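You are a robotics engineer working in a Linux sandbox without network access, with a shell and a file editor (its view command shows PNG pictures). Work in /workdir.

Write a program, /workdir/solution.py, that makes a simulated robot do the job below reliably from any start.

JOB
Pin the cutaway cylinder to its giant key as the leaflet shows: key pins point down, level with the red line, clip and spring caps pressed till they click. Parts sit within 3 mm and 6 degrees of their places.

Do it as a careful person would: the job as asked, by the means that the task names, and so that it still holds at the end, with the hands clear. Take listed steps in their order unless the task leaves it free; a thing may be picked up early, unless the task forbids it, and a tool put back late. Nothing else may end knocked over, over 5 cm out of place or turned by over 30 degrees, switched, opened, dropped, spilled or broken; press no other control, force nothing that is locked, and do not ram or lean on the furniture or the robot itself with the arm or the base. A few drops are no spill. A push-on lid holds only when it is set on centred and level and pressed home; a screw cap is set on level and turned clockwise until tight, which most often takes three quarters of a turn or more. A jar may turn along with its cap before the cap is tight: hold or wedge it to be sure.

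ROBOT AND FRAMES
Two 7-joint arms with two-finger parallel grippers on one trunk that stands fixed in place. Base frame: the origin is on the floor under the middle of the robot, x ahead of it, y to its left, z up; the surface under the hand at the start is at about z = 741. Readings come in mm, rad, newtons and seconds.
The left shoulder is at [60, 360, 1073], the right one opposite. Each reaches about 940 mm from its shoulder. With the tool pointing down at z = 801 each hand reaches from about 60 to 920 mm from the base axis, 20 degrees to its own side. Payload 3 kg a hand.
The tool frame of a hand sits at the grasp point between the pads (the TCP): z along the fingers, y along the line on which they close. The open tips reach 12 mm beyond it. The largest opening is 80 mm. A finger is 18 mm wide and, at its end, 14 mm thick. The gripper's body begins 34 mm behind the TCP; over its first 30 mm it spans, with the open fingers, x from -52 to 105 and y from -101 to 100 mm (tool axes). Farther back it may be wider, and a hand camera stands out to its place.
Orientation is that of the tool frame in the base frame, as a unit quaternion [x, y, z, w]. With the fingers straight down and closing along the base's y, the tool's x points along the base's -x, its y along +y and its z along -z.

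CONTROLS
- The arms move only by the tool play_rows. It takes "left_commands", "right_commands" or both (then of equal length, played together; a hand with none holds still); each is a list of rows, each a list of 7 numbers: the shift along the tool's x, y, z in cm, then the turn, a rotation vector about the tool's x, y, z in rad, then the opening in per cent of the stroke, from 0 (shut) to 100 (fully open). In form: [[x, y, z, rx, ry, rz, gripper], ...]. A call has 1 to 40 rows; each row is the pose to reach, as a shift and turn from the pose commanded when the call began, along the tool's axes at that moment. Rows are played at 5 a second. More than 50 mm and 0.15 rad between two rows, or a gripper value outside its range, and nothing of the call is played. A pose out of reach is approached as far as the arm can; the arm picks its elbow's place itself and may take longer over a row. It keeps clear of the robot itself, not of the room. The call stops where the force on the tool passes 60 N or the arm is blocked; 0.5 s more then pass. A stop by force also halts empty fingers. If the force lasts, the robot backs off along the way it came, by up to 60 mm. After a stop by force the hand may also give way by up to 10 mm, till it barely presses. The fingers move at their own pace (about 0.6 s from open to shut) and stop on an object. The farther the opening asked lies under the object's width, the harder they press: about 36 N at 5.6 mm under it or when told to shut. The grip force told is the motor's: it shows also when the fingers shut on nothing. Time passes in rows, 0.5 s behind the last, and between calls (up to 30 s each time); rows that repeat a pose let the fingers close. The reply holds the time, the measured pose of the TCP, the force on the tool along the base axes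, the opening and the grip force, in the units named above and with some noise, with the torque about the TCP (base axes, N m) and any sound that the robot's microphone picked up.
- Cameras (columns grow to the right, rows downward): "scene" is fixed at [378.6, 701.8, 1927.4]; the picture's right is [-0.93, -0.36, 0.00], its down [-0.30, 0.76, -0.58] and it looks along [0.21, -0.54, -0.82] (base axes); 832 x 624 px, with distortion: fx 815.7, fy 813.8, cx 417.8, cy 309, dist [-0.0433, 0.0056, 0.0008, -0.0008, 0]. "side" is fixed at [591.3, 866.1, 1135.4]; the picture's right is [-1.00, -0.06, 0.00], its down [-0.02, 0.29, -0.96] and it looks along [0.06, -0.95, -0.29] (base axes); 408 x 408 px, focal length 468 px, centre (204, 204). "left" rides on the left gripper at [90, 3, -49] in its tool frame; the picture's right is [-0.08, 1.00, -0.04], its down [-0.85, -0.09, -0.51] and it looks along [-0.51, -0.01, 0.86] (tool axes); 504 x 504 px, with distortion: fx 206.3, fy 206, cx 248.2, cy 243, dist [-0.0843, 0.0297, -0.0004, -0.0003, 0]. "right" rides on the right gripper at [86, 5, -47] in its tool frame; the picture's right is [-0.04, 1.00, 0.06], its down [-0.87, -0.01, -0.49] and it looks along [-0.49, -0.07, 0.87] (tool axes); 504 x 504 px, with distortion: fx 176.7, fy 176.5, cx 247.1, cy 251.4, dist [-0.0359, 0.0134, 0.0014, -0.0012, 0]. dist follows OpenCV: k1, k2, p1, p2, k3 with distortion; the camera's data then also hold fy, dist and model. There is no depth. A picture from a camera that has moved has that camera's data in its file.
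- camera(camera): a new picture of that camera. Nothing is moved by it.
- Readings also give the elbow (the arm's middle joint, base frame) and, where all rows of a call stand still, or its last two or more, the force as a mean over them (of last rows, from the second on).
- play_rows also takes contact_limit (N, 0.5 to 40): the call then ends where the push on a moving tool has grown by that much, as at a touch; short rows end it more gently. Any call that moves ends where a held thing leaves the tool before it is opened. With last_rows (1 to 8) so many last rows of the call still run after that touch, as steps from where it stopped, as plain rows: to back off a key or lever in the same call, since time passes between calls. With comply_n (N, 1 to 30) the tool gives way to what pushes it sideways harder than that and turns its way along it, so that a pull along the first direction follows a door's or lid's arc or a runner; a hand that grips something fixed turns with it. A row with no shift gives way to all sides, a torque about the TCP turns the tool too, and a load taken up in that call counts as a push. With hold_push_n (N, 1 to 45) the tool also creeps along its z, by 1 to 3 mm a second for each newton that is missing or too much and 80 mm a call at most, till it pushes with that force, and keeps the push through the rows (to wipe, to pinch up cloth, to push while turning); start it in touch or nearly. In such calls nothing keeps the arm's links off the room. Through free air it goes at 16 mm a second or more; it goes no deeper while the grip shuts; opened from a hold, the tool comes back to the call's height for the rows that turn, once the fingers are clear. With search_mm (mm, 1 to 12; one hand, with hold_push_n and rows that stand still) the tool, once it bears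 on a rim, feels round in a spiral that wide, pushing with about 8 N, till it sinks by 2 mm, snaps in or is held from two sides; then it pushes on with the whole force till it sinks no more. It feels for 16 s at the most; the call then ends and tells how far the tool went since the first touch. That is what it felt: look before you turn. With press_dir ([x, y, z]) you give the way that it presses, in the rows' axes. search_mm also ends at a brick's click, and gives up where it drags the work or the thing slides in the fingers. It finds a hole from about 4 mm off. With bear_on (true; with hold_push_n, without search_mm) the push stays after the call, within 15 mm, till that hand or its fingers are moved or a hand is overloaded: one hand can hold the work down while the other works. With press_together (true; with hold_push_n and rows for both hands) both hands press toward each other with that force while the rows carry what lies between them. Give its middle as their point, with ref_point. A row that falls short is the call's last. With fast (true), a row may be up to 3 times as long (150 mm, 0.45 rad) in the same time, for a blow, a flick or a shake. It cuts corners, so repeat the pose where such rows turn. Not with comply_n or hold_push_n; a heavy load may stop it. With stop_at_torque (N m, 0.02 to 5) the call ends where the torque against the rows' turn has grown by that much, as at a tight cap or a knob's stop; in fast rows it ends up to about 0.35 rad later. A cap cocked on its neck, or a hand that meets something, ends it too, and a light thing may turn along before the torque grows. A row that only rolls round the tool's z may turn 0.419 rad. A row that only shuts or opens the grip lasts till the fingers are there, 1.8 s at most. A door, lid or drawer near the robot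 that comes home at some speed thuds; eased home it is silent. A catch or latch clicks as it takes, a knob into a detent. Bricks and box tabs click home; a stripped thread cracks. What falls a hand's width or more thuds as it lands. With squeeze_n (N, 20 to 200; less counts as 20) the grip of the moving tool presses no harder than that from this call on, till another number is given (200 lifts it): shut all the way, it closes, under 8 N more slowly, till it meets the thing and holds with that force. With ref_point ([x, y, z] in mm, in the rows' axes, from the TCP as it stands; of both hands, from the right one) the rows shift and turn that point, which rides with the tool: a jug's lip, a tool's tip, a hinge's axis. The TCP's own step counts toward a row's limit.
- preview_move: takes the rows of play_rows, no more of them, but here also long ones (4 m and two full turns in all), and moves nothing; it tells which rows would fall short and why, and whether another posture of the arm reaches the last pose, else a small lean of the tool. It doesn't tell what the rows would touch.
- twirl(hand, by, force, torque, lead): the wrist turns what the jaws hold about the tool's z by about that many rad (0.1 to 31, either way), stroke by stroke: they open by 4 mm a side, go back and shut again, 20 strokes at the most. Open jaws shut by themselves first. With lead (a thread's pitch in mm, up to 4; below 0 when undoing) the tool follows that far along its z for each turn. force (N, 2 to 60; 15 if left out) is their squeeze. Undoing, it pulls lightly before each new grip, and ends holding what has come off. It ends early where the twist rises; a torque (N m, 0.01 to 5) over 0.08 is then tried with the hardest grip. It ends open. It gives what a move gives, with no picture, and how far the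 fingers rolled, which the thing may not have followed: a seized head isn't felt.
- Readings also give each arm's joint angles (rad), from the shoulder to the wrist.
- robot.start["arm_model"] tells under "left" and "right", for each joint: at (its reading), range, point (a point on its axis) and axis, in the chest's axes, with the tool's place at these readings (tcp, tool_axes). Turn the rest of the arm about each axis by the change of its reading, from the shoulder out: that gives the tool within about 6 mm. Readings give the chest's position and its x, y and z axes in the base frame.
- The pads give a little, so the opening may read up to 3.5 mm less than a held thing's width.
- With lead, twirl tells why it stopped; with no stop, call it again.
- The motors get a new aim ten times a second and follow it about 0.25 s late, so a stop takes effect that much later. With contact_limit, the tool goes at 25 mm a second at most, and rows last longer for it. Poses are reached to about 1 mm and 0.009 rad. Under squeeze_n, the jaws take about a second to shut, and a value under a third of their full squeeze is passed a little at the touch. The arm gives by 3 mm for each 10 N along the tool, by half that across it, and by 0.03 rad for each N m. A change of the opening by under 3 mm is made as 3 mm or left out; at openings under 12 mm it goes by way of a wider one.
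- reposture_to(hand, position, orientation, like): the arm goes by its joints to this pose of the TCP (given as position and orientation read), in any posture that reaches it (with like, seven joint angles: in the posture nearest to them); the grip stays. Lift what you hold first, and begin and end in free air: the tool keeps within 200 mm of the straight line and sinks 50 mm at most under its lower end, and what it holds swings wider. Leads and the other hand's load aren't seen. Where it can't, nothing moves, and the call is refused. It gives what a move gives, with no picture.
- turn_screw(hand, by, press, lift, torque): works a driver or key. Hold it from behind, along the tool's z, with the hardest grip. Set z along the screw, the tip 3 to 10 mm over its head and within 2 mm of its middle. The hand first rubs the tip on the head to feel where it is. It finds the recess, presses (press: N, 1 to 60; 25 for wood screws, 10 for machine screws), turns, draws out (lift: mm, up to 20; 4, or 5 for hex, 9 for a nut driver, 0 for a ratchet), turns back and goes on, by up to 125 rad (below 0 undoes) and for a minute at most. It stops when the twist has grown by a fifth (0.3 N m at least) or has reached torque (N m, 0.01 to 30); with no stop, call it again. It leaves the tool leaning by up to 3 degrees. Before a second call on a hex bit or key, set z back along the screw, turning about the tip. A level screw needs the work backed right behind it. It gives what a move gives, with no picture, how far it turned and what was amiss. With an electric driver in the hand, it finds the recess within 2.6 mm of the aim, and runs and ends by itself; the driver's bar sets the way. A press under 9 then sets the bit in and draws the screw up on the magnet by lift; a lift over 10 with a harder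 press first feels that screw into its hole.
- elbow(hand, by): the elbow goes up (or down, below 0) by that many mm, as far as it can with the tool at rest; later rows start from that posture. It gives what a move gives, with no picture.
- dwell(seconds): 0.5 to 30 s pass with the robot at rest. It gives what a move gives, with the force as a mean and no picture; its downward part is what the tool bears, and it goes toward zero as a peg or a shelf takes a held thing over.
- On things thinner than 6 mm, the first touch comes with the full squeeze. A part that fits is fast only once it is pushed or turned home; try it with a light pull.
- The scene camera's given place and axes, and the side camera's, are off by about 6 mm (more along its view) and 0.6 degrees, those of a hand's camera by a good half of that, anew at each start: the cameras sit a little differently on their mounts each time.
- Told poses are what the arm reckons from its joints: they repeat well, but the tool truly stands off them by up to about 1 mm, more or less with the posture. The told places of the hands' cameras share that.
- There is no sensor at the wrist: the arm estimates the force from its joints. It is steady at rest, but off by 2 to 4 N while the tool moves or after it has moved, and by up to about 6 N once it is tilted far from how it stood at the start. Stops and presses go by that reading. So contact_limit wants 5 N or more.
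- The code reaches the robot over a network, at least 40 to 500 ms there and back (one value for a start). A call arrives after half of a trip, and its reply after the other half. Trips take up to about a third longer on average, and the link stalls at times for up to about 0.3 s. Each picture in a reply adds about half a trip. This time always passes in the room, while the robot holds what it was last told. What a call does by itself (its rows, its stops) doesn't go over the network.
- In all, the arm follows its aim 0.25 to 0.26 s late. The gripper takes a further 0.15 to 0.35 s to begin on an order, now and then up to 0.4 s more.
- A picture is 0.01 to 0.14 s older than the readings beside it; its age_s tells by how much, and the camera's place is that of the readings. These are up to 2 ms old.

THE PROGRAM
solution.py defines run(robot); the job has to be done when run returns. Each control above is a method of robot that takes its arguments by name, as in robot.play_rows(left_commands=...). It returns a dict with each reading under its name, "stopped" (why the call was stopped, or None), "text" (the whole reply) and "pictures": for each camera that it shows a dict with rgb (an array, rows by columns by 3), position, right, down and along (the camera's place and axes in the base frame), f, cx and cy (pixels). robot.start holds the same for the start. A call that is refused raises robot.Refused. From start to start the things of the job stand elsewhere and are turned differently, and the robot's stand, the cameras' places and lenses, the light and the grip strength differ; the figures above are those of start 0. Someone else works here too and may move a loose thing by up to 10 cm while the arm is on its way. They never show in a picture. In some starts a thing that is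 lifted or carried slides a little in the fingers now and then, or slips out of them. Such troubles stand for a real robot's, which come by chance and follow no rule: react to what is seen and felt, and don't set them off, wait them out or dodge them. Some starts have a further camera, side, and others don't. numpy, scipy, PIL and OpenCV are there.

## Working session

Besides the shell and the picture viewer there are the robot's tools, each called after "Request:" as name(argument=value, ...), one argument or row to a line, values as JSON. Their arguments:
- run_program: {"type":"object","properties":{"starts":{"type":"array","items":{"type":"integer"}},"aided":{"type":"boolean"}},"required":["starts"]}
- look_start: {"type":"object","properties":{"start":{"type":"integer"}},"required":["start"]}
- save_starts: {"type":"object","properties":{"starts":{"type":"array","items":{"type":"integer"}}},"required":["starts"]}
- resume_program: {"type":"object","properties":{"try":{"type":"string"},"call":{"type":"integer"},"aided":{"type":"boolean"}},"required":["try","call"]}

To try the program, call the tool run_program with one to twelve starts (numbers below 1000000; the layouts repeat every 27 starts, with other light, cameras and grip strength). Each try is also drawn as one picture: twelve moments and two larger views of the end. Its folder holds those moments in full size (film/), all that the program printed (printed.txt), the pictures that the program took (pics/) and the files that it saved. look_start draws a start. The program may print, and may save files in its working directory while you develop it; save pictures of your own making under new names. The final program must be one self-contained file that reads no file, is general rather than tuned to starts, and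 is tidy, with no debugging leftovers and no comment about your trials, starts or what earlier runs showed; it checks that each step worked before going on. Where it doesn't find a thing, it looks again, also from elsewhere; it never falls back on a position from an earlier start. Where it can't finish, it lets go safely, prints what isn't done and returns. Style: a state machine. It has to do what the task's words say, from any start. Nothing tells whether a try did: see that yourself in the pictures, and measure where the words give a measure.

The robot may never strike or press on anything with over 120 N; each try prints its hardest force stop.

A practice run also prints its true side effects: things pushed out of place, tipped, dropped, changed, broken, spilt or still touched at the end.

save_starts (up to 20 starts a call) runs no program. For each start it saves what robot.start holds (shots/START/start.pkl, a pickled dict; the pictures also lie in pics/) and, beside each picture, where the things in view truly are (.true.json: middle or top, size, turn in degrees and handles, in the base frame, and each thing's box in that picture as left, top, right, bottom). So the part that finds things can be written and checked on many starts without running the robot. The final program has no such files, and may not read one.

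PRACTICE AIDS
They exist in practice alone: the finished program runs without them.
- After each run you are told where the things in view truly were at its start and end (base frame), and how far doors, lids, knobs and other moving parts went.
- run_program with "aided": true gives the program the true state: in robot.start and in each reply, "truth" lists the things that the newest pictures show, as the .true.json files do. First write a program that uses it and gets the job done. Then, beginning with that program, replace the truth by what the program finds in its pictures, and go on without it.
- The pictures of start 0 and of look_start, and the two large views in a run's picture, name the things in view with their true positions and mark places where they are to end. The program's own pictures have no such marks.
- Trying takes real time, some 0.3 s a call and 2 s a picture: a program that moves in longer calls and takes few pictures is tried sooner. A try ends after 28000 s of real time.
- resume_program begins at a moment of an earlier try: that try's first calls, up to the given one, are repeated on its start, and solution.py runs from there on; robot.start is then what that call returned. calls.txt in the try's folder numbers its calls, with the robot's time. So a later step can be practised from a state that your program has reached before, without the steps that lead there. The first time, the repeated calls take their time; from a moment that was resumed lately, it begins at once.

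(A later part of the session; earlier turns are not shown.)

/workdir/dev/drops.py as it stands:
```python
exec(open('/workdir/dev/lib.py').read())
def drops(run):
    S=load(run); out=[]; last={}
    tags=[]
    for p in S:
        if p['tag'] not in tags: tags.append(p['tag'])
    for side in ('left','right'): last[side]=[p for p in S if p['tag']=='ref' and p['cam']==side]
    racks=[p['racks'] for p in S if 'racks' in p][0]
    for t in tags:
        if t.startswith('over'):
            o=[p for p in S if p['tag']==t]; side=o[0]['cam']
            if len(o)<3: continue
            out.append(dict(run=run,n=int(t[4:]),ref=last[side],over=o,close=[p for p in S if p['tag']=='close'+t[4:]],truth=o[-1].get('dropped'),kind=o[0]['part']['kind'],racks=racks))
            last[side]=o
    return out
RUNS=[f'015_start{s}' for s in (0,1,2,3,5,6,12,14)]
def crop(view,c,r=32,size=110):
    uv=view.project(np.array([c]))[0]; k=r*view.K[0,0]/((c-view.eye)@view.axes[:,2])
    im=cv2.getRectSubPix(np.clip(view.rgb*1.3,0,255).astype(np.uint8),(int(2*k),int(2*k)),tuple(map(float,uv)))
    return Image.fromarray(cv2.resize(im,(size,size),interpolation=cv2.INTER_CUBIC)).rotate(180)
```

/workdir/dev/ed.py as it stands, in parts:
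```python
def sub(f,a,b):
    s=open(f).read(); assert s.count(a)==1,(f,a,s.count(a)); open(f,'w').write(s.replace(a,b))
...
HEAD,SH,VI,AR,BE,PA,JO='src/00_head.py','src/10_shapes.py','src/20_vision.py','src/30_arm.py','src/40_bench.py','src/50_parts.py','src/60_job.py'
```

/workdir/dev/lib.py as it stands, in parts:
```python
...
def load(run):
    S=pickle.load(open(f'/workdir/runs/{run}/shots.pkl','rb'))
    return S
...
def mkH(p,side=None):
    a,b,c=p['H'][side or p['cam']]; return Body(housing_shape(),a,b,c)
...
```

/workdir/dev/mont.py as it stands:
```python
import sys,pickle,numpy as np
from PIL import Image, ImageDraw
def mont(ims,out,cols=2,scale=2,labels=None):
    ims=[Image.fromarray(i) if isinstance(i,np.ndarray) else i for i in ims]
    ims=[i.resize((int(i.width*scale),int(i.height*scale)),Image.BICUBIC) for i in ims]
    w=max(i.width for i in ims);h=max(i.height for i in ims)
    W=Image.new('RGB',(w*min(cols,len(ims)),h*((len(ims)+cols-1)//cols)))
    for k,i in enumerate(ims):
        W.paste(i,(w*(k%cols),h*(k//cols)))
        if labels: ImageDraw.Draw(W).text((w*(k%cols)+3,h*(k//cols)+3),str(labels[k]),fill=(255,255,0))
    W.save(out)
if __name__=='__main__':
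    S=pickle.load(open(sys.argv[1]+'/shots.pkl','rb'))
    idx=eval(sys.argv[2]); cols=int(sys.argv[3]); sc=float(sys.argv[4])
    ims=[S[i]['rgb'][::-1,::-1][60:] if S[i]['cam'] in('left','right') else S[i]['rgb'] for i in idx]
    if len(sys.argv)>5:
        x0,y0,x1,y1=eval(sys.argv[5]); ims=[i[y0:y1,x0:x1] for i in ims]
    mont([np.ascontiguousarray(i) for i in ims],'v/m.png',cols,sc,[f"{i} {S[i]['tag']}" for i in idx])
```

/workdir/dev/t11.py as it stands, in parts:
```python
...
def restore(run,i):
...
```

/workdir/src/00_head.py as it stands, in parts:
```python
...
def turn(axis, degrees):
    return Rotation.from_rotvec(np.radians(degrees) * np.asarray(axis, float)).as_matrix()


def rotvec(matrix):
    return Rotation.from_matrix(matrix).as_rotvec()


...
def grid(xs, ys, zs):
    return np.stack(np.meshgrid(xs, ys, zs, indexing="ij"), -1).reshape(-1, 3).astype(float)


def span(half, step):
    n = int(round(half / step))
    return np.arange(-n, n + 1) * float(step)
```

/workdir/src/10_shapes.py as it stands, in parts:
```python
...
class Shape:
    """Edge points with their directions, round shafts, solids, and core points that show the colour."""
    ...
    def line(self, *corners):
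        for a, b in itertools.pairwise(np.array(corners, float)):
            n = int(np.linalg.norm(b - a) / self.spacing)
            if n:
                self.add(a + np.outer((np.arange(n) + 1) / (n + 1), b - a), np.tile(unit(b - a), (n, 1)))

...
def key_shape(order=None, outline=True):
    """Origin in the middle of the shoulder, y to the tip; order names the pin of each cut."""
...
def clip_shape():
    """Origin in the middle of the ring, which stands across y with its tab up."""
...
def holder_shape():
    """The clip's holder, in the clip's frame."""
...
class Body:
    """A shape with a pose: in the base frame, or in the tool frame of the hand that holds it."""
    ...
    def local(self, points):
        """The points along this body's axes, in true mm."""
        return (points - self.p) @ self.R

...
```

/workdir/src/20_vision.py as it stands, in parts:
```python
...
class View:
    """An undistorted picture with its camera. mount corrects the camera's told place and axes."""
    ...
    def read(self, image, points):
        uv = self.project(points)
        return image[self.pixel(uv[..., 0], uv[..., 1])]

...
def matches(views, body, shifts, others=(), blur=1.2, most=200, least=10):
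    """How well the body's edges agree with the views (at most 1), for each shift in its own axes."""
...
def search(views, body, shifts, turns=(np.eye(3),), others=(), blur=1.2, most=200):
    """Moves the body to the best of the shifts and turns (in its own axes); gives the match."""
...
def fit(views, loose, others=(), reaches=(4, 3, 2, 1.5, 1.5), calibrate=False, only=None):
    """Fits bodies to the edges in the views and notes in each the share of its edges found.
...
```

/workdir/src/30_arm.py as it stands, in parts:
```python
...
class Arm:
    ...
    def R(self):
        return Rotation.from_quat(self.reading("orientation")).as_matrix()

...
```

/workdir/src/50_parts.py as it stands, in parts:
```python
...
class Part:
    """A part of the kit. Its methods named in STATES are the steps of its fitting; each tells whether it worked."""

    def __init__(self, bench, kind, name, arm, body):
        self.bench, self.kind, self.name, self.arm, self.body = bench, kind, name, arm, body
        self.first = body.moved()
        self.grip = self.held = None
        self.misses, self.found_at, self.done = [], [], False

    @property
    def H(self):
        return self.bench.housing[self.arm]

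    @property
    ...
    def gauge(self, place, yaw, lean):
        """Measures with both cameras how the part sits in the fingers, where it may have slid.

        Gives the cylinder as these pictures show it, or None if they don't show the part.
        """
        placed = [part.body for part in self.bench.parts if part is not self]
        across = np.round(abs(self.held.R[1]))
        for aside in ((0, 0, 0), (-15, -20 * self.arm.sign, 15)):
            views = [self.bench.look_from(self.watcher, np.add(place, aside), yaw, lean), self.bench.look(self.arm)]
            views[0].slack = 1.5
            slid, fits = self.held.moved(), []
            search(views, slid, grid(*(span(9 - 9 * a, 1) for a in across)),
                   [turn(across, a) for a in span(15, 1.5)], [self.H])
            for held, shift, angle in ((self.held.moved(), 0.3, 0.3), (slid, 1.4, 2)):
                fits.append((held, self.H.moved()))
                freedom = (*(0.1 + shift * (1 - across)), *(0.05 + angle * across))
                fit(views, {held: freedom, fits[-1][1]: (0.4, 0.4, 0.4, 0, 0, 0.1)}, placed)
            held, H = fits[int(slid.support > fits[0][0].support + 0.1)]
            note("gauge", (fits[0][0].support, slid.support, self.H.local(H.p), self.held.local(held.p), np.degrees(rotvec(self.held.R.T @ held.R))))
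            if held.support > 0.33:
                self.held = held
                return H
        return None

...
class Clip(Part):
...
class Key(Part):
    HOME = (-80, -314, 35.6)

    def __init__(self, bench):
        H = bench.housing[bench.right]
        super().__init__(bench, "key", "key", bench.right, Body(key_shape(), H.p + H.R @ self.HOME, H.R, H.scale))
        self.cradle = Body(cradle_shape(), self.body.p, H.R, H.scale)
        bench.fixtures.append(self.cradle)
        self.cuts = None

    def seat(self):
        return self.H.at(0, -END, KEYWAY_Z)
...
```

```bash
cd /workdir && sed -n 101,160p runs/022_start7/log.txt | cut -c1-170; sed -n 1,100p runs/022_start7/log.txt | grep -E "calib|housing"; python3 dev/mont.py runs/022_start7 "[29,30,31,32,33,34]" 3 1.0
```

```text
===== key right  call 84 shot 29
  [170.3] l at [-24.48 169.97 213.69] err [-0.12 0.17 0.00] [0.04 -0.11 -0.30] f [ 0.8 -2.5  0.2] w 79.9 
  [173.9] l at [-187.41 337.41 243.19] err [0.30 0.20 -0.50] [-0.00 0.07 0.00] f [ 0.3  0.7 -1.2] w 79.9 
  [176.5] r at [-74.79 -249.12 129.57] err [0.19 0.89 -0.43] [-0.06 -0.02 -0.17] f [-0.6 -0.4  0.5] w 79.9 
  shot 29 right
  [179.5] r at [-130.22 -250.26 80.07] err [-0.22 -0.27 0.07] [0.13 0.08 -0.07] f [-1.5  0.6 -0.6] w 79.9 
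  shot 30 right
  [182.7] r at [-89.44 -320.25 110.27] err [0.56 -0.24 0.27] [-0.15 -0.12 0.13] f [-1.9  0.9  0.6] w 79.9 
  shot 31 right
key 0.56 0.77 [-80.31 -311.92 34.28] [-0.17 -0.07 -0.13]
cuts red green blue purple yellow 0.57 0.68
  [187.9] r at [-80.35 -346.93 164.27] err [0.05 -0.76 0.14] [0.09 0.30 0.13] f [ 0.5  1.9 -1.3] w 29.9 
  [193.2] r at [-80.12 -345.53 63.27] err [0.25 0.64 -0.02] [0.09 -0.21 0.16] f [-1.1 -1.   0. ] w 29.9 14
  [195.9] r at [-79.93 -345.74 38.27] err [0.45 0.44 -0.02] [0.09 -0.21 0.16] f [-1.7  0.   0.9] w 29.9 12
  [198.1] r at [-80.03 -345.73 38.37] err [0.35 0.44 0.08] [0.01 -0.29 0.14] f [-1.6  0.   1.1] w 4.8 
  [200.5] r at [-80.24 -346.33 74.87] err [0.15 -0.16 0.37] [0.01 -0.29 0.14] f [-0.9  0.3 -1.5] w 4.4 
  [203.3] r at [0.84 -263.86 57.67] err [0.82 0.83 -0.26] [-0.08 0.22 -0.00] f [-1.1 -0.4 -1.1] w 4.4 
  [207.4] l at [-105.84 -100.36 115.09] err [-0.83 -0.38 0.09] [-0.27 -0.18 -0.22] f [0.8 0.3 0.8] w 79.9 
  shot 32 left
  shot 33 right
gauge 0.30 0.35 [0.54 -0.07 0.35] [-0.04 0.00 0.25] [0.10 -0.00 -0.01]
  [210.6] l at [-119.68 -80.04 130.39] err [0.32 -0.03 0.39] [-0.27 -0.18 -0.22] f [ 0.3 -0.9  0.1] w 79.9 
  shot 34 left
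  shot 35 right
gauge 0.34 0.42 [0.63 0.30 0.06] [-0.07 -0.16 -0.19] [0.67 -0.00 -0.01]
  [214.2] l at [-168.34 -60.33 213.69] err [0.05 -0.12 0.00] [0.36 0.19 -0.07] f [-0.1 -0.8  0.4] w 79.9 
  [217.4] l at [-188.32 337.13 243.49] err [-0.60 -0.10 -0.20] [-0.00 0.07 -0.00] f [ 0.7 -0.1  0.5] w 79.9 
  [219.2] r at [-0.18 -254.83 53.77] err [-0.26 -0.18 0.14] [0.34 -0.02 0.00] f [0.1 0.3 1.3] w 4.4 
  [221.7] r at [0.61 -250.05 54.27] err [0.68 -8.10 0.64] [-0.15 -0.01 -0.08] f [ 0.1 -0.6  0.7] w 4.4 7 stopped in row 8 (right hand): TOUCH
  [223.3] r at [1.02 -254.76 53.27] err [0.25 -0.09 -0.36] [0.08 0.07 -0.06] f [-0.8  1.4 -0.1] w 4.4 
  [224.8] r at [1.12 -254.76 53.37] err [0.35 -0.09 -0.26] [0.00 -0.01 -0.08] f [-1.   1.2 -0.1] w 4.4 
  [226.2] r at [1.12 -254.76 53.37] err [0.35 -0.09 -0.26] [0.00 -0.01 -0.08] f [-1.1  1.2 -0.1] w 4.4 
  [227.7] r at [1.12 -254.66 53.37] err [0.35 0.01 -0.26] [0.00 -0.01 -0.08] f [-1.   1.3  0.1] w 4.4 
  [230.3] r at [1.11 -250.06 54.67] err [0.49 -8.11 1.04] [-0.49 0.01 -0.16] f [-0.7  0.7 -0.5] w 4.4 7 stopped in row 8 (right hand): TOUCH
  [231.9] r at [-0.48 -254.63 53.77] err [0.12 0.04 0.14] [-0.07 -0.08 -0.10] f [-0.1  2.4 -1.1] w 4.4 
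  [234.3] r at [-0.39 -249.83 53.97] err [0.36 -7.89 0.34] [-0.33 -0.19 -0.04] f [-1.1  0.3 -1. ] w 4.4 7 stopped in row 7 (right hand): TOUCH
  [235.9] r at [0.41 -254.95 53.77] err [-1.03 -0.30 0.14] [-0.17 -0.18 -0.04] f [-0.5  1.  -1.5] w 4.4 
  [237.3] r at [1.41 -255.06 53.67] err [-0.03 -0.40 0.04] [-0.17 -0.18 -0.04] f [-1.1  1.1 -1.9] w 4.4 
  [239.7] r at [1.61 -249.87 54.07] err [0.31 -7.93 0.44] [-0.33 0.13 0.04] f [-1.9 -1.9 -0.5] w 4.4 7 stopped in row 7 (right hand): TOUCH
  [241.3] r at [-0.79 -254.92 53.57] err [0.51 -0.25 -0.06] [0.08 0.03 0.10] f [-1.4  1.6 -2.2] w 4.4 
  [242.6] r at [-1.48 -254.71 54.07] err [-0.19 -0.05 0.44] [0.08 0.03 0.10] f [-1.3  1.  -1.7] w 4.4 
  [244.0] r at [-1.48 -254.61 53.77] err [-0.19 0.05 0.14] [0.08 0.03 0.10] f [-1.3  0.9 -1.6] w 4.4 
  [246.6] r at [-0.89 -250.02 53.77] err [0.55 -8.08 0.14] [0.08 0.03 0.10] f [-0.1 -0.5 -0.6] w 4.4 7 stopped in row 8 (right hand): TOUCH
  [248.1] r at [2.13 -254.08 53.27] err [-0.02 0.58 -0.36] [0.08 0.03 0.10] f [ 0.3  0.8 -1.5] w 4.4 
  [249.5] r at [2.21 -255.28 54.47] err [0.08 -0.62 0.84] [0.08 0.03 0.10] f [ 0.9  0.5 -2.2] w 4.4 
  [251.0] r at [1.91 -255.17 53.77] err [-0.22 -0.52 0.14] [0.08 0.03 0.10] f [ 0.8 -0.2 -1.7] w 4.4 
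  [253.5] r at [2.70 -250.19 53.57] err [0.72 -8.24 -0.06] [-0.02 -0.03 0.00] f [ 1.3 -1.9 -0.2] w 4.4 7 stopped in row 7 (right hand): TOUCH
  [255.2] r at [-1.67 -254.01 53.27] err [0.29 0.66 -0.36] [0.00 -0.05 0.08] f [ 1.3 -0.1  0.4] w 4.4 
  [256.6] r at [-1.69 -255.11 53.87] err [0.29 -0.44 0.24] [-0.09 -0.11 -0.02] f [ 1.1 -0.3 -0.2] w 4.4 
  [259.1] r at [-1.59 -250.11 54.07] err [0.53 -8.16 0.44] [-0.09 -0.11 -0.02] f [ 0.2 -1.1 -0.6] w 4.4 7 stopped in row 8 (right hand): TOUCH
  [260.7] r at [2.92 -254.39 53.47] err [0.10 0.27 -0.16] [-0.10 0.05 0.02] f [-0.1  0.7 -0.7] w 4.4 
  [263.2] r at [3.11 -250.10 53.47] err [0.44 -8.15 -0.16] [-0.09 -0.11 -0.02] f [-0.3 -1.9  0.4] w 4.4 7 stopped in row 7 (right hand): TOUCH
  [264.8] r at [-2.98 -254.58 53.37] err [-0.32 0.08 -0.26] [-0.09 -0.11 -0.02] f [ 0.8 -0.2 -1.2] w 4.4 
  [267.3] r at [-2.19 -249.90 54.07] err [0.62 -7.95 0.44] [-0.25 -0.11 -0.02] f [ 0.1 -1.7 -0.9] w 4.4 7 stopped in row 8 (right hand): TOUCH
FAILED insert call 133 shot 36
  [269.4] r at [0.15 -263.74 58.57] err [0.05 0.71 0.05] [-0.09 -0.11 -0.02] f [-1.4  1.6  0. ] w 4.4 
  [273.4] l at [-105.53 -99.86 113.89] err [-0.53 0.12 -1.11] [0.06 0.13 0.09] f [0.8 1.1 1.2] w 79.9 
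  shot 36 left
  shot 37 right
gauge 0.31 0.39 [0.55 0.21 0.98] [0.01 -0.41 -0.10] [0.23 0.00 0.01]
housing 0.73
calib [753.84 28.09 745.73] 1.09 0.98 0.86 0.98 [-1.65 -4.15 1.21]
housing 0.71
calib [755.33 27.13 746.31] 1.30 0.98 0.82 0.93 [-1.06 4.00 -6.84]
```

View /workdir/v/m.png

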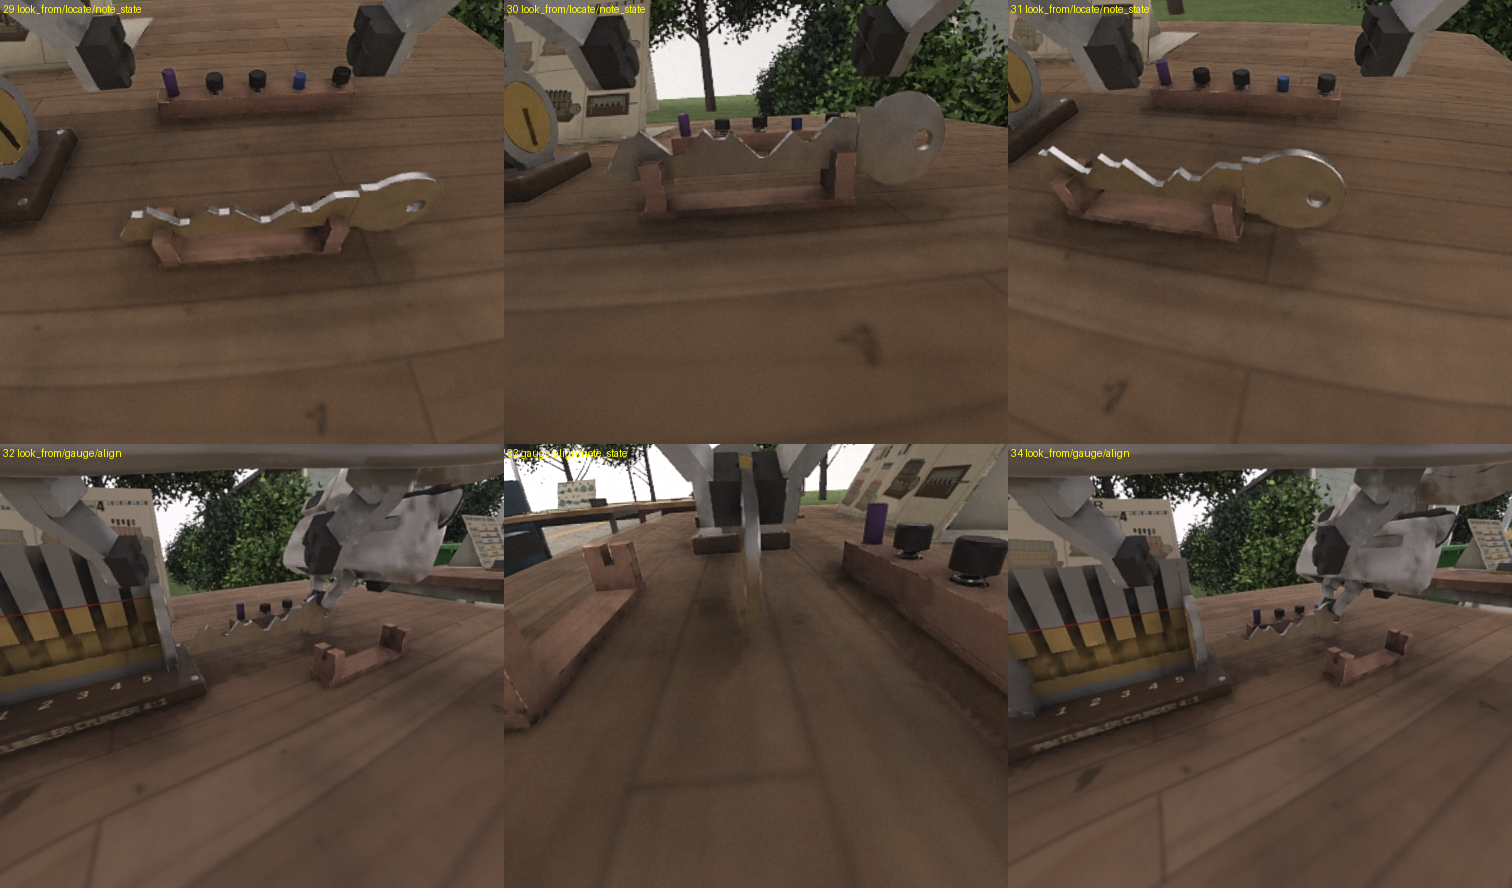

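```bash
cd /workdir && cat dev/t11.py; cat > /tmp/a.py <<'E'
import pickle,numpy as np
np.set_printoptions(precision=2,suppress=True)
S=pickle.load(open('runs/022_start7/shots.pkl','rb'))
for i in (29,31,32,33,34,35,36,37,38,39):
    s=S[i]; Hp,HR,sc=s['H']['right']
    for t in s['truth'] or []:
        if 'key' == t['name'][-3:] or 'cylinder' in t['name']: print(i,{k:v for k,v in t.items() if k not in('box','boxes')}, (np.array(t['centre'])-Hp)@HR)
E
python3 /tmp/a.py | cut -c1-330
```

```text
exec(open('/workdir/dev/t6.py').read().split("if __name__")[0])
Part.pick=lambda self:True
def restore(run,i):
    S=load(run); p=S[i]; b=bench_for(int(run.split('start')[1])%27); q=p['part']
    for a in b.arms.values(): b.housing[a]=mkH(p,a.side)
    H=b.housing[b.arms[q['side']]]; b.parts=[]
    for k,pp,R in p['parts']:
        o=Part(b,k,k,b.left,Body(shape_of(k),pp,R,H.scale)); b.parts.append(o)
    k=q['kind']; body=Body(shape_of(k),*q['body'],H.scale)
    if k=='clip': me=Clip(b); me.body=body
    elif k=='key': me=Key(b); me.body=body
    else: me=(Cap if k=='cap' else Pin)(b,k,b.arms[q['side']],body,None); me.bore=q['bore']
    b.parts.append(me); return b,me,S
if __name__=='__main__':
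    b,q,S=restore('017_start111',77); arm=q.arm; H=q.H
    mid=q.body.middle; print(H.local(mid),mid)
    rel=q.relief(arm,125); rel2=q.relief(arm,400)
    for heading in range(-205,70,30):
        row=f'{heading:5}'
        for lean in (-50,-40,-28,-15,0,12,20,26):
            R=attitude(heading,lean); p=mid-3*Z-R@[FINGER_HALF*np.clip(lean/30,-1,1),0,FINGER_TIP]
            B=arm.bulk(p,R,24); r=rel.room(B); w=(B[r.argmin()]-p)@R
            row+=f' |{arm.stretch(p,R):4.0f}{r.min():4.0f}{rel2.room(B).min():4.0f} {w[0]:4.0f}{w[1]:5.0f}'
        print(row)
29 {'name': 'giant key', 'centre': [679.0, -243.0, 780.0], 'size': [195.0, 5.0, 53.0], 'yaw': -89.0, 'tilt': 0, 'foot_top_z': [754.0, 806.0]} [ -79.98 -269.62   34.27]
31 {'name': 'giant key', 'centre': [679.0, -243.0, 780.0], 'size': [195.0, 5.0, 53.0], 'yaw': -89.0, 'tilt': 0, 'foot_top_z': [754.0, 806.0]} [ -79.98 -269.62   34.27]
32 {'name': 'giant key', 'centre': [758.0, -161.0, 780.0], 'size': [195.0, 5.0, 53.0], 'yaw': -89.0, 'tilt': 1, 'foot_top_z': [753.0, 806.0]} [   0.56 -189.14   34.27]
33 {'name': 'giant key', 'centre': [758.0, -161.0, 780.0], 'size': [195.0, 5.0, 53.0], 'yaw': -89.0, 'tilt': 1, 'foot_top_z': [753.0, 806.0]} [   0.56 -189.14   34.27]
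34 {'name': 'giant key', 'centre': [758.0, -161.0, 780.0], 'size': [195.0, 5.0, 53.0], 'yaw': -89.0, 'tilt': 1, 'foot_top_z': [753.0, 806.0]} [   0.56 -189.14   34.27]
35 {'name': 'giant key', 'centre': [758.0, -161.0, 780.0], 'size': [195.0, 5.0, 53.0], 'yaw': -89.0, 'tilt': 1, 'foot_top_z': [753.0, 806.0]} [   0.56 -189.14   34.27]
36 {'name': 'giant key', 'centre': [758.0, -161.0, 781.0], 'size': [195.0, 5.0, 53.0], 'yaw': -89.0, 'tilt': 0, 'foot_top_z': [754.0, 807.0]} [   0.56 -189.14   35.27]
37 {'name': 'giant key', 'centre': [758.0, -161.0, 781.0], 'size': [195.0, 5.0, 53.0], 'yaw': -89.0, 'tilt': 0, 'foot_top_z': [754.0, 807.0]} [   0.56 -189.14   35.27]
38 {'name': 'giant key', 'centre': [758.0, -161.0, 781.0], 'size': [195.0, 5.0, 53.0], 'yaw': -89.0, 'tilt': 0, 'foot_top_z': [754.0, 807.0]} [   0.56 -189.14   35.27]
39 {'name': 'giant key', 'centre': [758.0, -161.0, 781.0], 'size': [195.0, 5.0, 53.0], 'yaw': -89.0, 'tilt': 0, 'foot_top_z': [754.0, 807.0]} [   0.56 -189.14   35.27]
```

```bash
cd /workdir && sed -n 1,60p dev/t6.py | cut -c1-220; grep -h -A14 "===== key" runs/01[4-9]*/log.txt runs/02*/log.txt >/dev/null; for r in runs/01[4-9]* runs/02*; do awk '/===== key /{f=1} /=====.*pin/{f=0} f&&/^gauge/{print FILENAME, $0}' $r/log.txt; done | cut -c6-150
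```

```text
exec(open('/workdir/dev/drops.py').read())
note=lambda l,v:v
Arm.can_follow=lambda self,*w:True
def bench_for(st):
    class Rb: start=pickle.load(open(f'/workdir/shots/{st}/start.pkl','rb'))
    b=Bench(Rb); T=truth(st); key=[t for t in T if t['name']=='giant key'][0]
    sc=key['size'][0]/199.6; R=turn(Z,key['yaw']+90); o=np.array(key['centre'])-R@[-80,-314+44*sc,35.6*sc]
    for a in b.arms.values(): b.housing[a]=Body(housing_shape(),o,R,sc)
    rng=np.random.default_rng(st); kinds=rng.permutation([*KEY_PINS,*['driver','cap']*5]).reshape(3,5)
    for (side,x,y,h),row in zip(RACKS,kinds):
        rack=Body(rack_shape(h),o+R@[x,y,h*sc],R,sc); b.fixtures.append(rack)
        for i,k in enumerate(row):
            b.parts.append((Cap if k=='cap' else Pin)(b,k,b.arms[side],Body(pin_shape(k),rack.at(0,(i-2)*RACK_PITCH,RACK_FLOOR-h+LENGTH[k]),R,sc),rack))
    c,k=Clip(b),Key(b); b.parts+=[c,k]
    for q in (c,k): q.body=q.body.moved(q.seat())
    return b
def desc(q): g=q.grip; return f"{q.arm.heading(g.R)-q.H.yaw:.0f}/{np.degrees(np.arcsin(-g.R[2,0])):.0f}"
if __name__=='__main__':
  for st in range(27):
    b=bench_for(st); o=[]; t=time.time()
    for q in b.parts[:15]:
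        q.bore=-50*q.arm.sign
        o.append(desc(q)+f"/{(q.body.p-q.grip.p-low_corner(q.grip.R))[2]:.0f}"+'*'*(q.grip.opening<q.thickness+8) if q.plan() else 'NONE')
    print(st,int(b.housing[b.left].p[0]),' '.join(o))
  print(time.time()-t)
014_start100/log.txt gauge 0.76 0.92 [0.21 0.11 0.03] [-0.07 -0.02 0.13] [0.07 0.02 -0.01]
014_start101/log.txt gauge 0.74 0.96 [0.88 0.21 0.39] [0.04 -1.71 0.59] [0.17 0.01 0.01]
014_start102/log.txt gauge 0.74 0.96 [0.29 0.15 0.16] [-0.02 -1.48 0.32] [0.48 0.01 0.01]
014_start103/log.txt gauge 0.77 0.95 [0.26 0.23 0.51] [0.09 -1.57 0.57] [-0.04 0.01 0.04]
014_start104/log.txt gauge 0.72 0.89 [0.38 0.03 0.52] [0.09 -0.57 0.21] [-0.34 0.01 0.02]
014_start105/log.txt gauge 0.75 0.93 [0.33 0.25 0.06] [0.07 -1.90 -0.39] [0.71 0.01 0.01]
014_start106/log.txt gauge 0.72 0.93 [0.73 0.13 0.30] [0.02 -0.91 0.59] [0.23 0.01 0.00]
014_start107/log.txt gauge 0.71 0.88 [0.08 0.15 0.31] [-0.05 -1.86 -0.61] [-0.19 -0.01 0.01]
017_start108/log.txt gauge 0.75 0.72 [0.46 0.30 0.08] [-0.04 -1.81 0.24] [0.18 0.01 -0.00]
017_start109/log.txt gauge 0.77 0.77 [0.01 0.29 0.14] [0.01 -1.49 -0.50] [0.04 0.02 0.02]
017_start110/log.txt gauge 0.76 0.77 [1.13 0.24 0.34] [-0.02 -1.16 0.22] [0.58 0.00 0.00]
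017_start111/log.txt gauge 0.81 0.82 [0.21 0.25 0.15] [0.04 -0.97 -0.27] [0.51 0.01 0.03]
021_start3/log.txt gauge 0.74 0.75 [0.15 0.53 0.29] [0.11 -0.39 -0.32] [-0.03 0.01 0.04]
021_start4/log.txt gauge 0.77 0.79 [0.20 0.50 0.25] [0.11 -0.41 0.28] [0.16 0.02 0.03]
021_start5/log.txt gauge 0.75 0.75 [0.23 0.07 0.41] [0.12 -0.00 0.23] [0.29 0.02 0.03]
021_start6/log.txt gauge 0.79 0.80 [0.59 0.52 0.26] [0.03 -0.28 -0.37] [-0.23 0.00 0.01]
022_start12/log.txt gauge 0.74 0.76 [0.06 0.51 0.01] [-0.04 -0.37 -0.13] [0.17 0.01 0.01]
022_start7/log.txt gauge 0.30 0.35 [0.54 -0.07 0.35] [-0.04 0.00 0.25] [0.10 -0.00 -0.01]
022_start7/log.txt gauge 0.34 0.42 [0.63 0.30 0.06] [-0.07 -0.16 -0.19] [0.67 -0.00 -0.01]
022_start7/log.txt gauge 0.31 0.39 [0.55 0.21 0.98] [0.01 -0.41 -0.10] [0.23 0.00 0.01]
022_start7/log.txt gauge 0.33 0.35 [0.55 0.09 0.74] [-0.01 -0.26 0.04] [0.80 0.00 -0.01]
022_start8/log.txt gauge 0.74 0.79 [0.21 0.51 0.29] [-0.00 -0.33 0.10] [0.03 0.01 0.01]
022_start9/log.txt gauge 0.69 0.72 [0.51 0.21 0.19] [0.09 0.46 -0.55] [0.35 0.00 0.03]awk: fatal: cannot open file `runs/018_start108/log.txt' for reading: No such file or directory
awk: fatal: cannot open file `runs/019_start108/log.txt' for reading: No such file or directory
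```

```bash
cd /workdir && cat dev/ed.py; head -c 1500 dev/drops.py; cat > /tmp/e.py <<'E'
exec(open('dev/ed.py').read())
sub(PA,'''            search(views, slid, grid(*(span(9 - 9 * a, 1) for a in across)),
                   [turn(across, a) for a in span(15, 1.5)], [self.H])''','''            search(views, slid, grid(*(span(self.slide * (1 - a), 1) for a in across)),
                   [turn(across, a) for a in span(15, 1.5)], [self.H])''')
sub(PA,'''each tells whether it worked."""

''','''each tells whether it worked."""

    slide = 9

''')
sub(PA,'''    HOME = (-80, -314, 35.6)
''','''    HOME = (-80, -314, 35.6)
    slide = 30
''')
E
python3 /tmp/e.py; cat > dev/t14.py <<'E'
exec(open('/workdir/dev/t11.py').read().split("if __name__")[0])
import sys
def note(l,v): print(l,v); return v
def regauge(run,i):
    b,q,S=restore(run,i); q.held=Body(q.body.shape,*S[i]['part']['held'],q.body.scale,q.arm.side)
    if q.kind=='key': q.held.shape=key_shape(CUTS)
    it=iter(range(i,i+4))
    def nxt(*a):
        s=S[next(it)]; return View(s,s['mount'],s['tools'])
    b.look=b.look_from=nxt
    t=time.time(); q.gauge((0,0,0),0,0); print(time.time()-t)
if __name__=='__main__':
    CUTS='red green blue purple yellow'.split()
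    for i in (32,34,36): regauge('022_start7',i)
E
python3 dev/t14.py
```

```text
def sub(f,a,b):
    s=open(f).read(); assert s.count(a)==1,(f,a,s.count(a)); open(f,'w').write(s.replace(a,b))
def cut(f,a,b,new):
    s=open(f).read(); assert s.count(a)==1,(f,a,s.count(a)); i=s.index(a); j=s.index(b,i+1) if b else len(s); open(f,'w').write(s[:i]+new+s[j:])
HEAD,SH,VI,AR,BE,PA,JO='src/00_head.py','src/10_shapes.py','src/20_vision.py','src/30_arm.py','src/40_bench.py','src/50_parts.py','src/60_job.py'
exec(open('/workdir/dev/lib.py').read())
def drops(run):
    S=load(run); out=[]; last={}
    tags=[]
    for p in S:
        if p['tag'] not in tags: tags.append(p['tag'])
    for side in ('left','right'): last[side]=[p for p in S if p['tag']=='ref' and p['cam']==side]
    racks=[p['racks'] for p in S if 'racks' in p][0]
    for t in tags:
        if t.startswith('over'):
            o=[p for p in S if p['tag']==t]; side=o[0]['cam']
            if len(o)<3: continue
            out.append(dict(run=run,n=int(t[4:]),ref=last[side],over=o,close=[p for p in S if p['tag']=='close'+t[4:]],truth=o[-1].get('dropped'),kind=o[0]['part']['kind'],racks=racks))
            last[side]=o
    return out
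RUNS=[f'015_start{s}' for s in (0,1,2,3,5,6,12,14)]
def crop(view,c,r=32,size=110):
    uv=view.project(np.array([c]))[0]; k=r*view.K[0,0]/((c-view.eye)@view.axes[:,2])
    im=cv2.getRectSubPix(np.clip(view.rgb*1.3,0,255).astype(np.uint8),(int(2*k),int(2*k)),tuple(map(float,uv)))
    return Image.fromarray(cv2.resize(im,(size,size),interpolation=cv2.INTER_CUBIC)).rotate(180)Traceback (most recent call last):
  File "/workdir/dev/t14.py", line 1, in <module>
    exec(open('/workdir/dev/t11.py').read().split("if __name__")[0])
    ~~~~^^^^^^^^^^^^^^^^^^^^^^^^^^^^^^^^^^^^^^^^^^^^^^^^^^^^^^^^^^^^
  File "<string>", line 1
    exec(open('/workdir/dev/t6.py').read().split("
                                                 ^
SyntaxError: unterminated string literal (detected at line 1)
```

```bash
cd /workdir && sed -i '1s/.*/exec(open("\/workdir\/dev\/t11.py").read().rsplit("if __"+"name",1)[0])/' dev/t14.py && python3 dev/t14.py
```

```text
gauge (np.float64(0.3), np.float64(0.7246376811594203), array([0.52, 0.04, 0.59]), array([ -0.06,  -2.17, -18.52]), array([ 0.4 , -0.01, -0.05]))
0.6921043395996094
gauge (np.float64(0.34219269102990035), np.float64(0.7267441860465116), array([0.51, 0.1 , 0.9 ]), array([ -0.05,  -1.72, -17.8 ]), array([ 0.2 , -0.01, -0.06]))
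0.6929595470428467
gauge (np.float64(0.31010452961672474), np.float64(0.6875), array([ 0.46, -0.12,  0.91]), array([  0.01,  -2.67, -17.22]), array([ 0.65, -0.01, -0.05]))
0.6697108745574951
```

```bash
cd /workdir && awk '/===== clip/{f=1} /===== key/{f=0} f' runs/022_start12/log.txt | grep -v "  shot" | cut -c1-200 | head -30; python3 dev/mont.py runs/022_start12 "[24,25,26,27,28]" 3 1.0
```

```text
===== clip left  call 54 shot 24
  [73.8] l at [80.16 189.84 125.38] err [0.15 -0.18 0.38] [0.01 0.06 -0.17] f [ 0.3  0.4 -0.6] w 80.0 
  [76.8] l at [79.86 254.89 115.08] err [-0.15 -0.10 0.08] [-0.26 0.15 -0.19] f [ 0.3 -0.6  1.2] w 80.0 
clip 0.65 0.74 [111.26 219.47 29.70]
  [79.9] l at [89.66 218.53 168.38] err [-0.14 -0.96 -0.25] [-0.02 0.06 0.04] f [ 0.5 -0.1  0.6] w 24.5 
  [84.3] l at [89.84 219.86 82.38] err [0.16 0.34 -0.04] [0.00 -0.05 -0.07] f [ 0.7 -1.8  0.7] w 24.5 14
  [86.5] l at [89.93 219.97 57.08] err [0.26 0.44 -0.34] [0.00 -0.05 -0.07] f [ 0.4 -1.2  0.1] w 24.5 12
  [88.2] l at [89.86 219.56 57.08] err [0.16 0.04 -0.34] [-0.07 0.07 -0.22] f [ 0.1 -3.5  0.3] w 20.9 
  [89.6] l at [89.92 220.07 57.18] err [0.26 0.54 -0.24] [-0.07 0.07 -0.22] f [ 0.8 -0.4  0.4] w 23.9 
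  [91.4] l at [89.34 219.81 102.68] err [-0.34 0.34 0.26] [-0.07 0.07 -0.22] f [ 0.2 -0.6  0.2] w 23.9 
FAILED pick call 64 shot 26
STATE seek call 64 shot 26
  [98.4] l at [76.56 207.08 178.58] err [-0.07 -0.32 -0.18] [0.12 0.04 0.06] f [ 0.1 -0.9 -0.1] w 80.0 
  [103.2] l at [76.88 207.91 82.98] err [0.33 0.48 -0.36] [0.11 0.05 0.17] f [-0.1 -0.9  0.7] w 80.0 14
  [109.5] l at [106.51 213.37 178.48] err [0.24 -0.25 -0.28] [-0.00 -0.02 0.00] f [ 0.  -0.1  0. ] w 80.0 
  [113.7] l at [106.26 213.85 97.08] err [0.04 0.25 0.44] [-0.00 -0.02 0.00] f [-0.5 -1.8  1.3] w 80.0 14
  [118.5] l at [101.11 245.61 186.98] err [-0.09 0.04 0.15] [-0.03 0.17 0.24] f [-0.9 -1.1  0.5] w 80.0 
  [123.1] l at [101.52 245.54 93.08] err [0.31 -0.06 -0.24] [0.06 0.08 0.11] f [-1.1 -0.4  0.9] w 80.0 14
inspect [111.39 219.49 41.29] 3 0.41 [108.30 219.07 41.92] [-0.17 -0.01 0.99]
  [143.6] l at [44.48 255.22 221.88] err [-0.36 0.49 0.40] [-0.04 -0.25 0.16] f [-0.2 -1.8  0.2] w 80.0 
  [149.8] l at [30.97 216.81 229.48] err [0.27 -0.42 -0.52] [-0.07 0.25 0.10] f [ 0.5 -0.6 -1. ] w 80.0 
  [153.5] l at [-61.21 39.86 229.58] err [-1.22 -0.03 -0.42] [0.33 -0.24 -0.21] f [-0.4  0.3  0.3] w 80.0 
  [156.0] l at [-59.89 270.67 228.78] err [0.17 0.65 -1.22] [0.33 -0.24 -0.21] f [ 0.2 -1.4 -1.2] w 80.0 
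  [158.6] l at [-59.67 270.48 228.68] err [0.30 0.19 -0.83] [-0.22 0.24 -0.21] f [-0.1 -1.3 -0.3] w 80.0 
  [160.6] l at [-245.31 404.33 251.48] err [-1.10 -0.50 0.00] [-0.21 0.05 -0.14] f [0.7 0.  0.7] w 80.0 
  [161.6] r at [-174.58 -312.40 252.33] err [0.54 0.04 0.56] [-0.24 0.07 0.08] f [-0.7  1.8 -0.5] w 80.0 
  [165.0] r at [70.23 -209.54 230.03] err [0.28 0.44 0.03] [0.01 0.16 0.17] f [-0.5  0.4 -1.4] w 80.0 
  [168.7] r at [-59.92 -39.90 229.33] err [0.09 0.09 -0.67] [-0.01 -0.23 0.07] f [-0.1 -0.2 -1.9] w 80.0 
  [171.1] r at [-60.40 -270.18 230.13] err [-0.42 -0.14 0.13] [0.10 -0.23 0.07] f [-0.5 -0.5 -0.9] w 80.0 
FAILED seek call 92 shot 35
```

View /workdir/v/m.png

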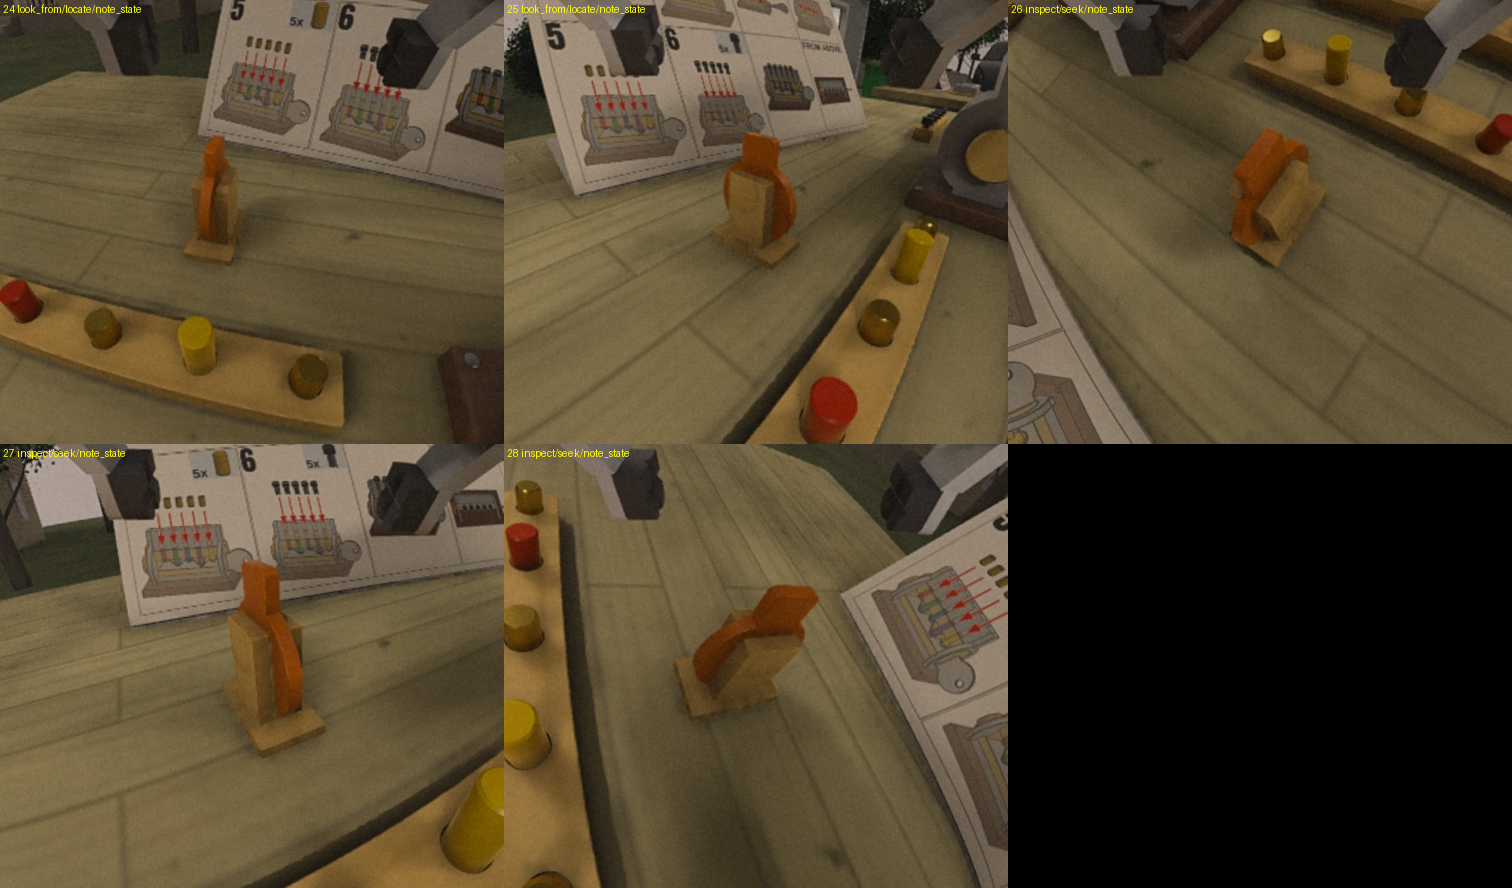

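```bash
cd /workdir && cat dev/lib.py | cut -c1-200; cat > dev/t15.py <<'E'
exec(open('/workdir/dev/lib.py').read())
import glob
ims=[]
for run in ['022_start12','022_start7','022_start8','022_start9','021_start3','021_start4','021_start5','021_start6','017_start108','017_start109','017_start110','017_start111']:
    S=load(run); i=[k for k,s in enumerate(S) if s['part'] and s['part']['kind']=='clip'][0]
    V=[View(s,s['mount'],s['tools']) for s in S[i:i+2]]; H=mkH(S[i],'left')
    clip=Body(clip_shape(),H.p+H.R@Clip.HOME,H.R,H.scale); holder=Body(holder_shape(),clip.p,H.R,H.scale)
    search(V, clip, grid(span(10, 1), span(10, 1), span(4, 1)), others=[holder]); fit(V, {clip: (3, 3, 3, 0.3, 2, 0.3)}, [holder])
    best=[]
    for w in np.arange(10,17,.5):
      for t in np.arange(9,13,.5):
        s=Shape(1.5)
        s.line((-w,t,-15),(-w,t,16),(w,t,16),(w,t,-15)); s.line((-w,t,16),(-w,3.5,16),(-w,3.5,-15));s.line((-w,-t,-15),(-w,-t,16),(-w,-3.5,16)); s.line((-w,-t,16),(w,-t,16))
        b=Body(s,clip.p,H.R,H.scale); sh=grid(span(3,.5),[0],span(6,.5)); m=matches(V,b,sh,[clip]); best.append((m.max(),w,t,*sh[m.argmax()]))
    T=[t for t in (S[i]['truth'] or []) if 'clip' in t['name']]
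    print(run,f'{H.scale:.3f}',H.local(clip.p).round(1),np.degrees(rotvec(H.R.T@clip.R)).round(1),np.round(max(best),2),[(t['name'],t['size'],H.local(np.array(t['centre'])).round(1)) for t in T])
E
python3 dev/t15.py
```

```text
import sys,glob,pickle,json,time
sys.path.insert(0,'/workdir/dev')
for f in sorted(glob.glob('/workdir/src/*.py')): exec(compile(open(f).read(),f,'exec'))
from mont import mont
from PIL import Image, ImageDraw
np.set_printoptions(precision=2,suppress=True,linewidth=200)
def tool_of(p,start):
    cam=p['cam'];q=start['pictures'][cam]
    M=lambda p:np.array([p['right'],p['down'],p['along']]).T
    T=M(p)@M(q).T; u,_,vt=np.linalg.svd(T);T=u@vt
    return {cam:(p['position']+T@(np.array(start[cam+'_position'])-q['position']),T@Rotation.from_quat(start[cam+'_orientation']).as_matrix(),80.)}
def overlay(view,bodies,others=(),z=3,pad=15,size=None):
    pts=[]
    for b in bodies:
        P,W=view.edges(b); P=P[view.sees(P,[*bodies,*others],b)]; pts.append(view.project(P))
    pts=np.vstack(pts)
    if not len(pts): return Image.new('RGB',(50,50))
    lo=np.maximum(pts.min(0).astype(int)-pad,0);hi=pts.max(0).astype(int)+pad
    im=np.clip(view.rgb[lo[1]:hi[1],lo[0]:hi[0]]*1.3,0,255).astype(np.uint8)
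    if size: z=min(size[0]/im.shape[1],size[1]/im.shape[0])
    im=Image.fromarray(cv2.resize(im,None,fx=z,fy=z,interpolation=cv2.INTER_CUBIC));d=ImageDraw.Draw(im)
    for u,v in (pts-lo+.5)*z-.5: d.rectangle([round(u-.5),round(v-.5),round(u+.5),round(v+.5)],fill=(0,255,255))
    return im.rotate(180) if view.rgb.shape[0]==584 else im
def ortho(view,o,eu,ev,ur,vr,res=5,grid=10,gain=1.3):
    import geo
    class C: rgb=view.rgb; proj=staticmethod(view.project)
    return geo.ortho(C,o,eu,ev,ur,vr,res,grid,gain)
def truth(s):
    seen={}
    for f in glob.glob(f'/workdir/shots/{s%27}/pics/*.true.json'):
        for t in json.load(open(f))['things']: seen[(t['name'],tuple(t['centre']))]=t
    return list(seen.values())
def load(run):
    S=pickle.load(open(f'/workdir/runs/{run}/shots.pkl','rb'))
    return S
def mkview(p): 
    v=View(p,p['mount'].copy(),p['tools']); v.picture=p; return v
def mkH(p,side=None):
    a,b,c=p['H'][side or p['cam']]; return Body(housing_shape(),a,b,c)
def shape_of(kind): return clip_shape() if kind=='clip' else key_shape(('red','green','blue','purple','yellow')) if kind=='key' else pin_shape(kind)
def mkheld(p):
    q=p['part']; return Body(shape_of(q['kind']),*q['held'],p['H'][q['side']][2],q['side'])
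022_start12 1.008 [111.3 219.5  29.7] [-0.1  0.7  0. ] [ 0.65 12.5  10.   -0.5   0.    1.  ] []
022_start7 0.982 [111.7 219.9  30.5] [-0.  -0.4  0. ] [ 0.6 13.  10.  -1.   0.   0.5] []
022_start8 1.016 [111.1 219.4  31.1] [-0.   0.3  0.1] [ 0.68 12.5  10.5  -1.    0.    0.5 ] []
022_start9 0.993 [111.4 219.8  30.4] [-0.  -0.2  0.1] [ 0.63 12.5  10.   -1.    0.    0.5 ] []Traceback (most recent call last):
  File "/workdir/dev/t15.py", line 15, in <module>
    T=[t for t in (S[i]['truth'] or []) if 'clip' in t['name']]
                   ~~~~^^^^^^^^^
KeyError: 'truth'
```

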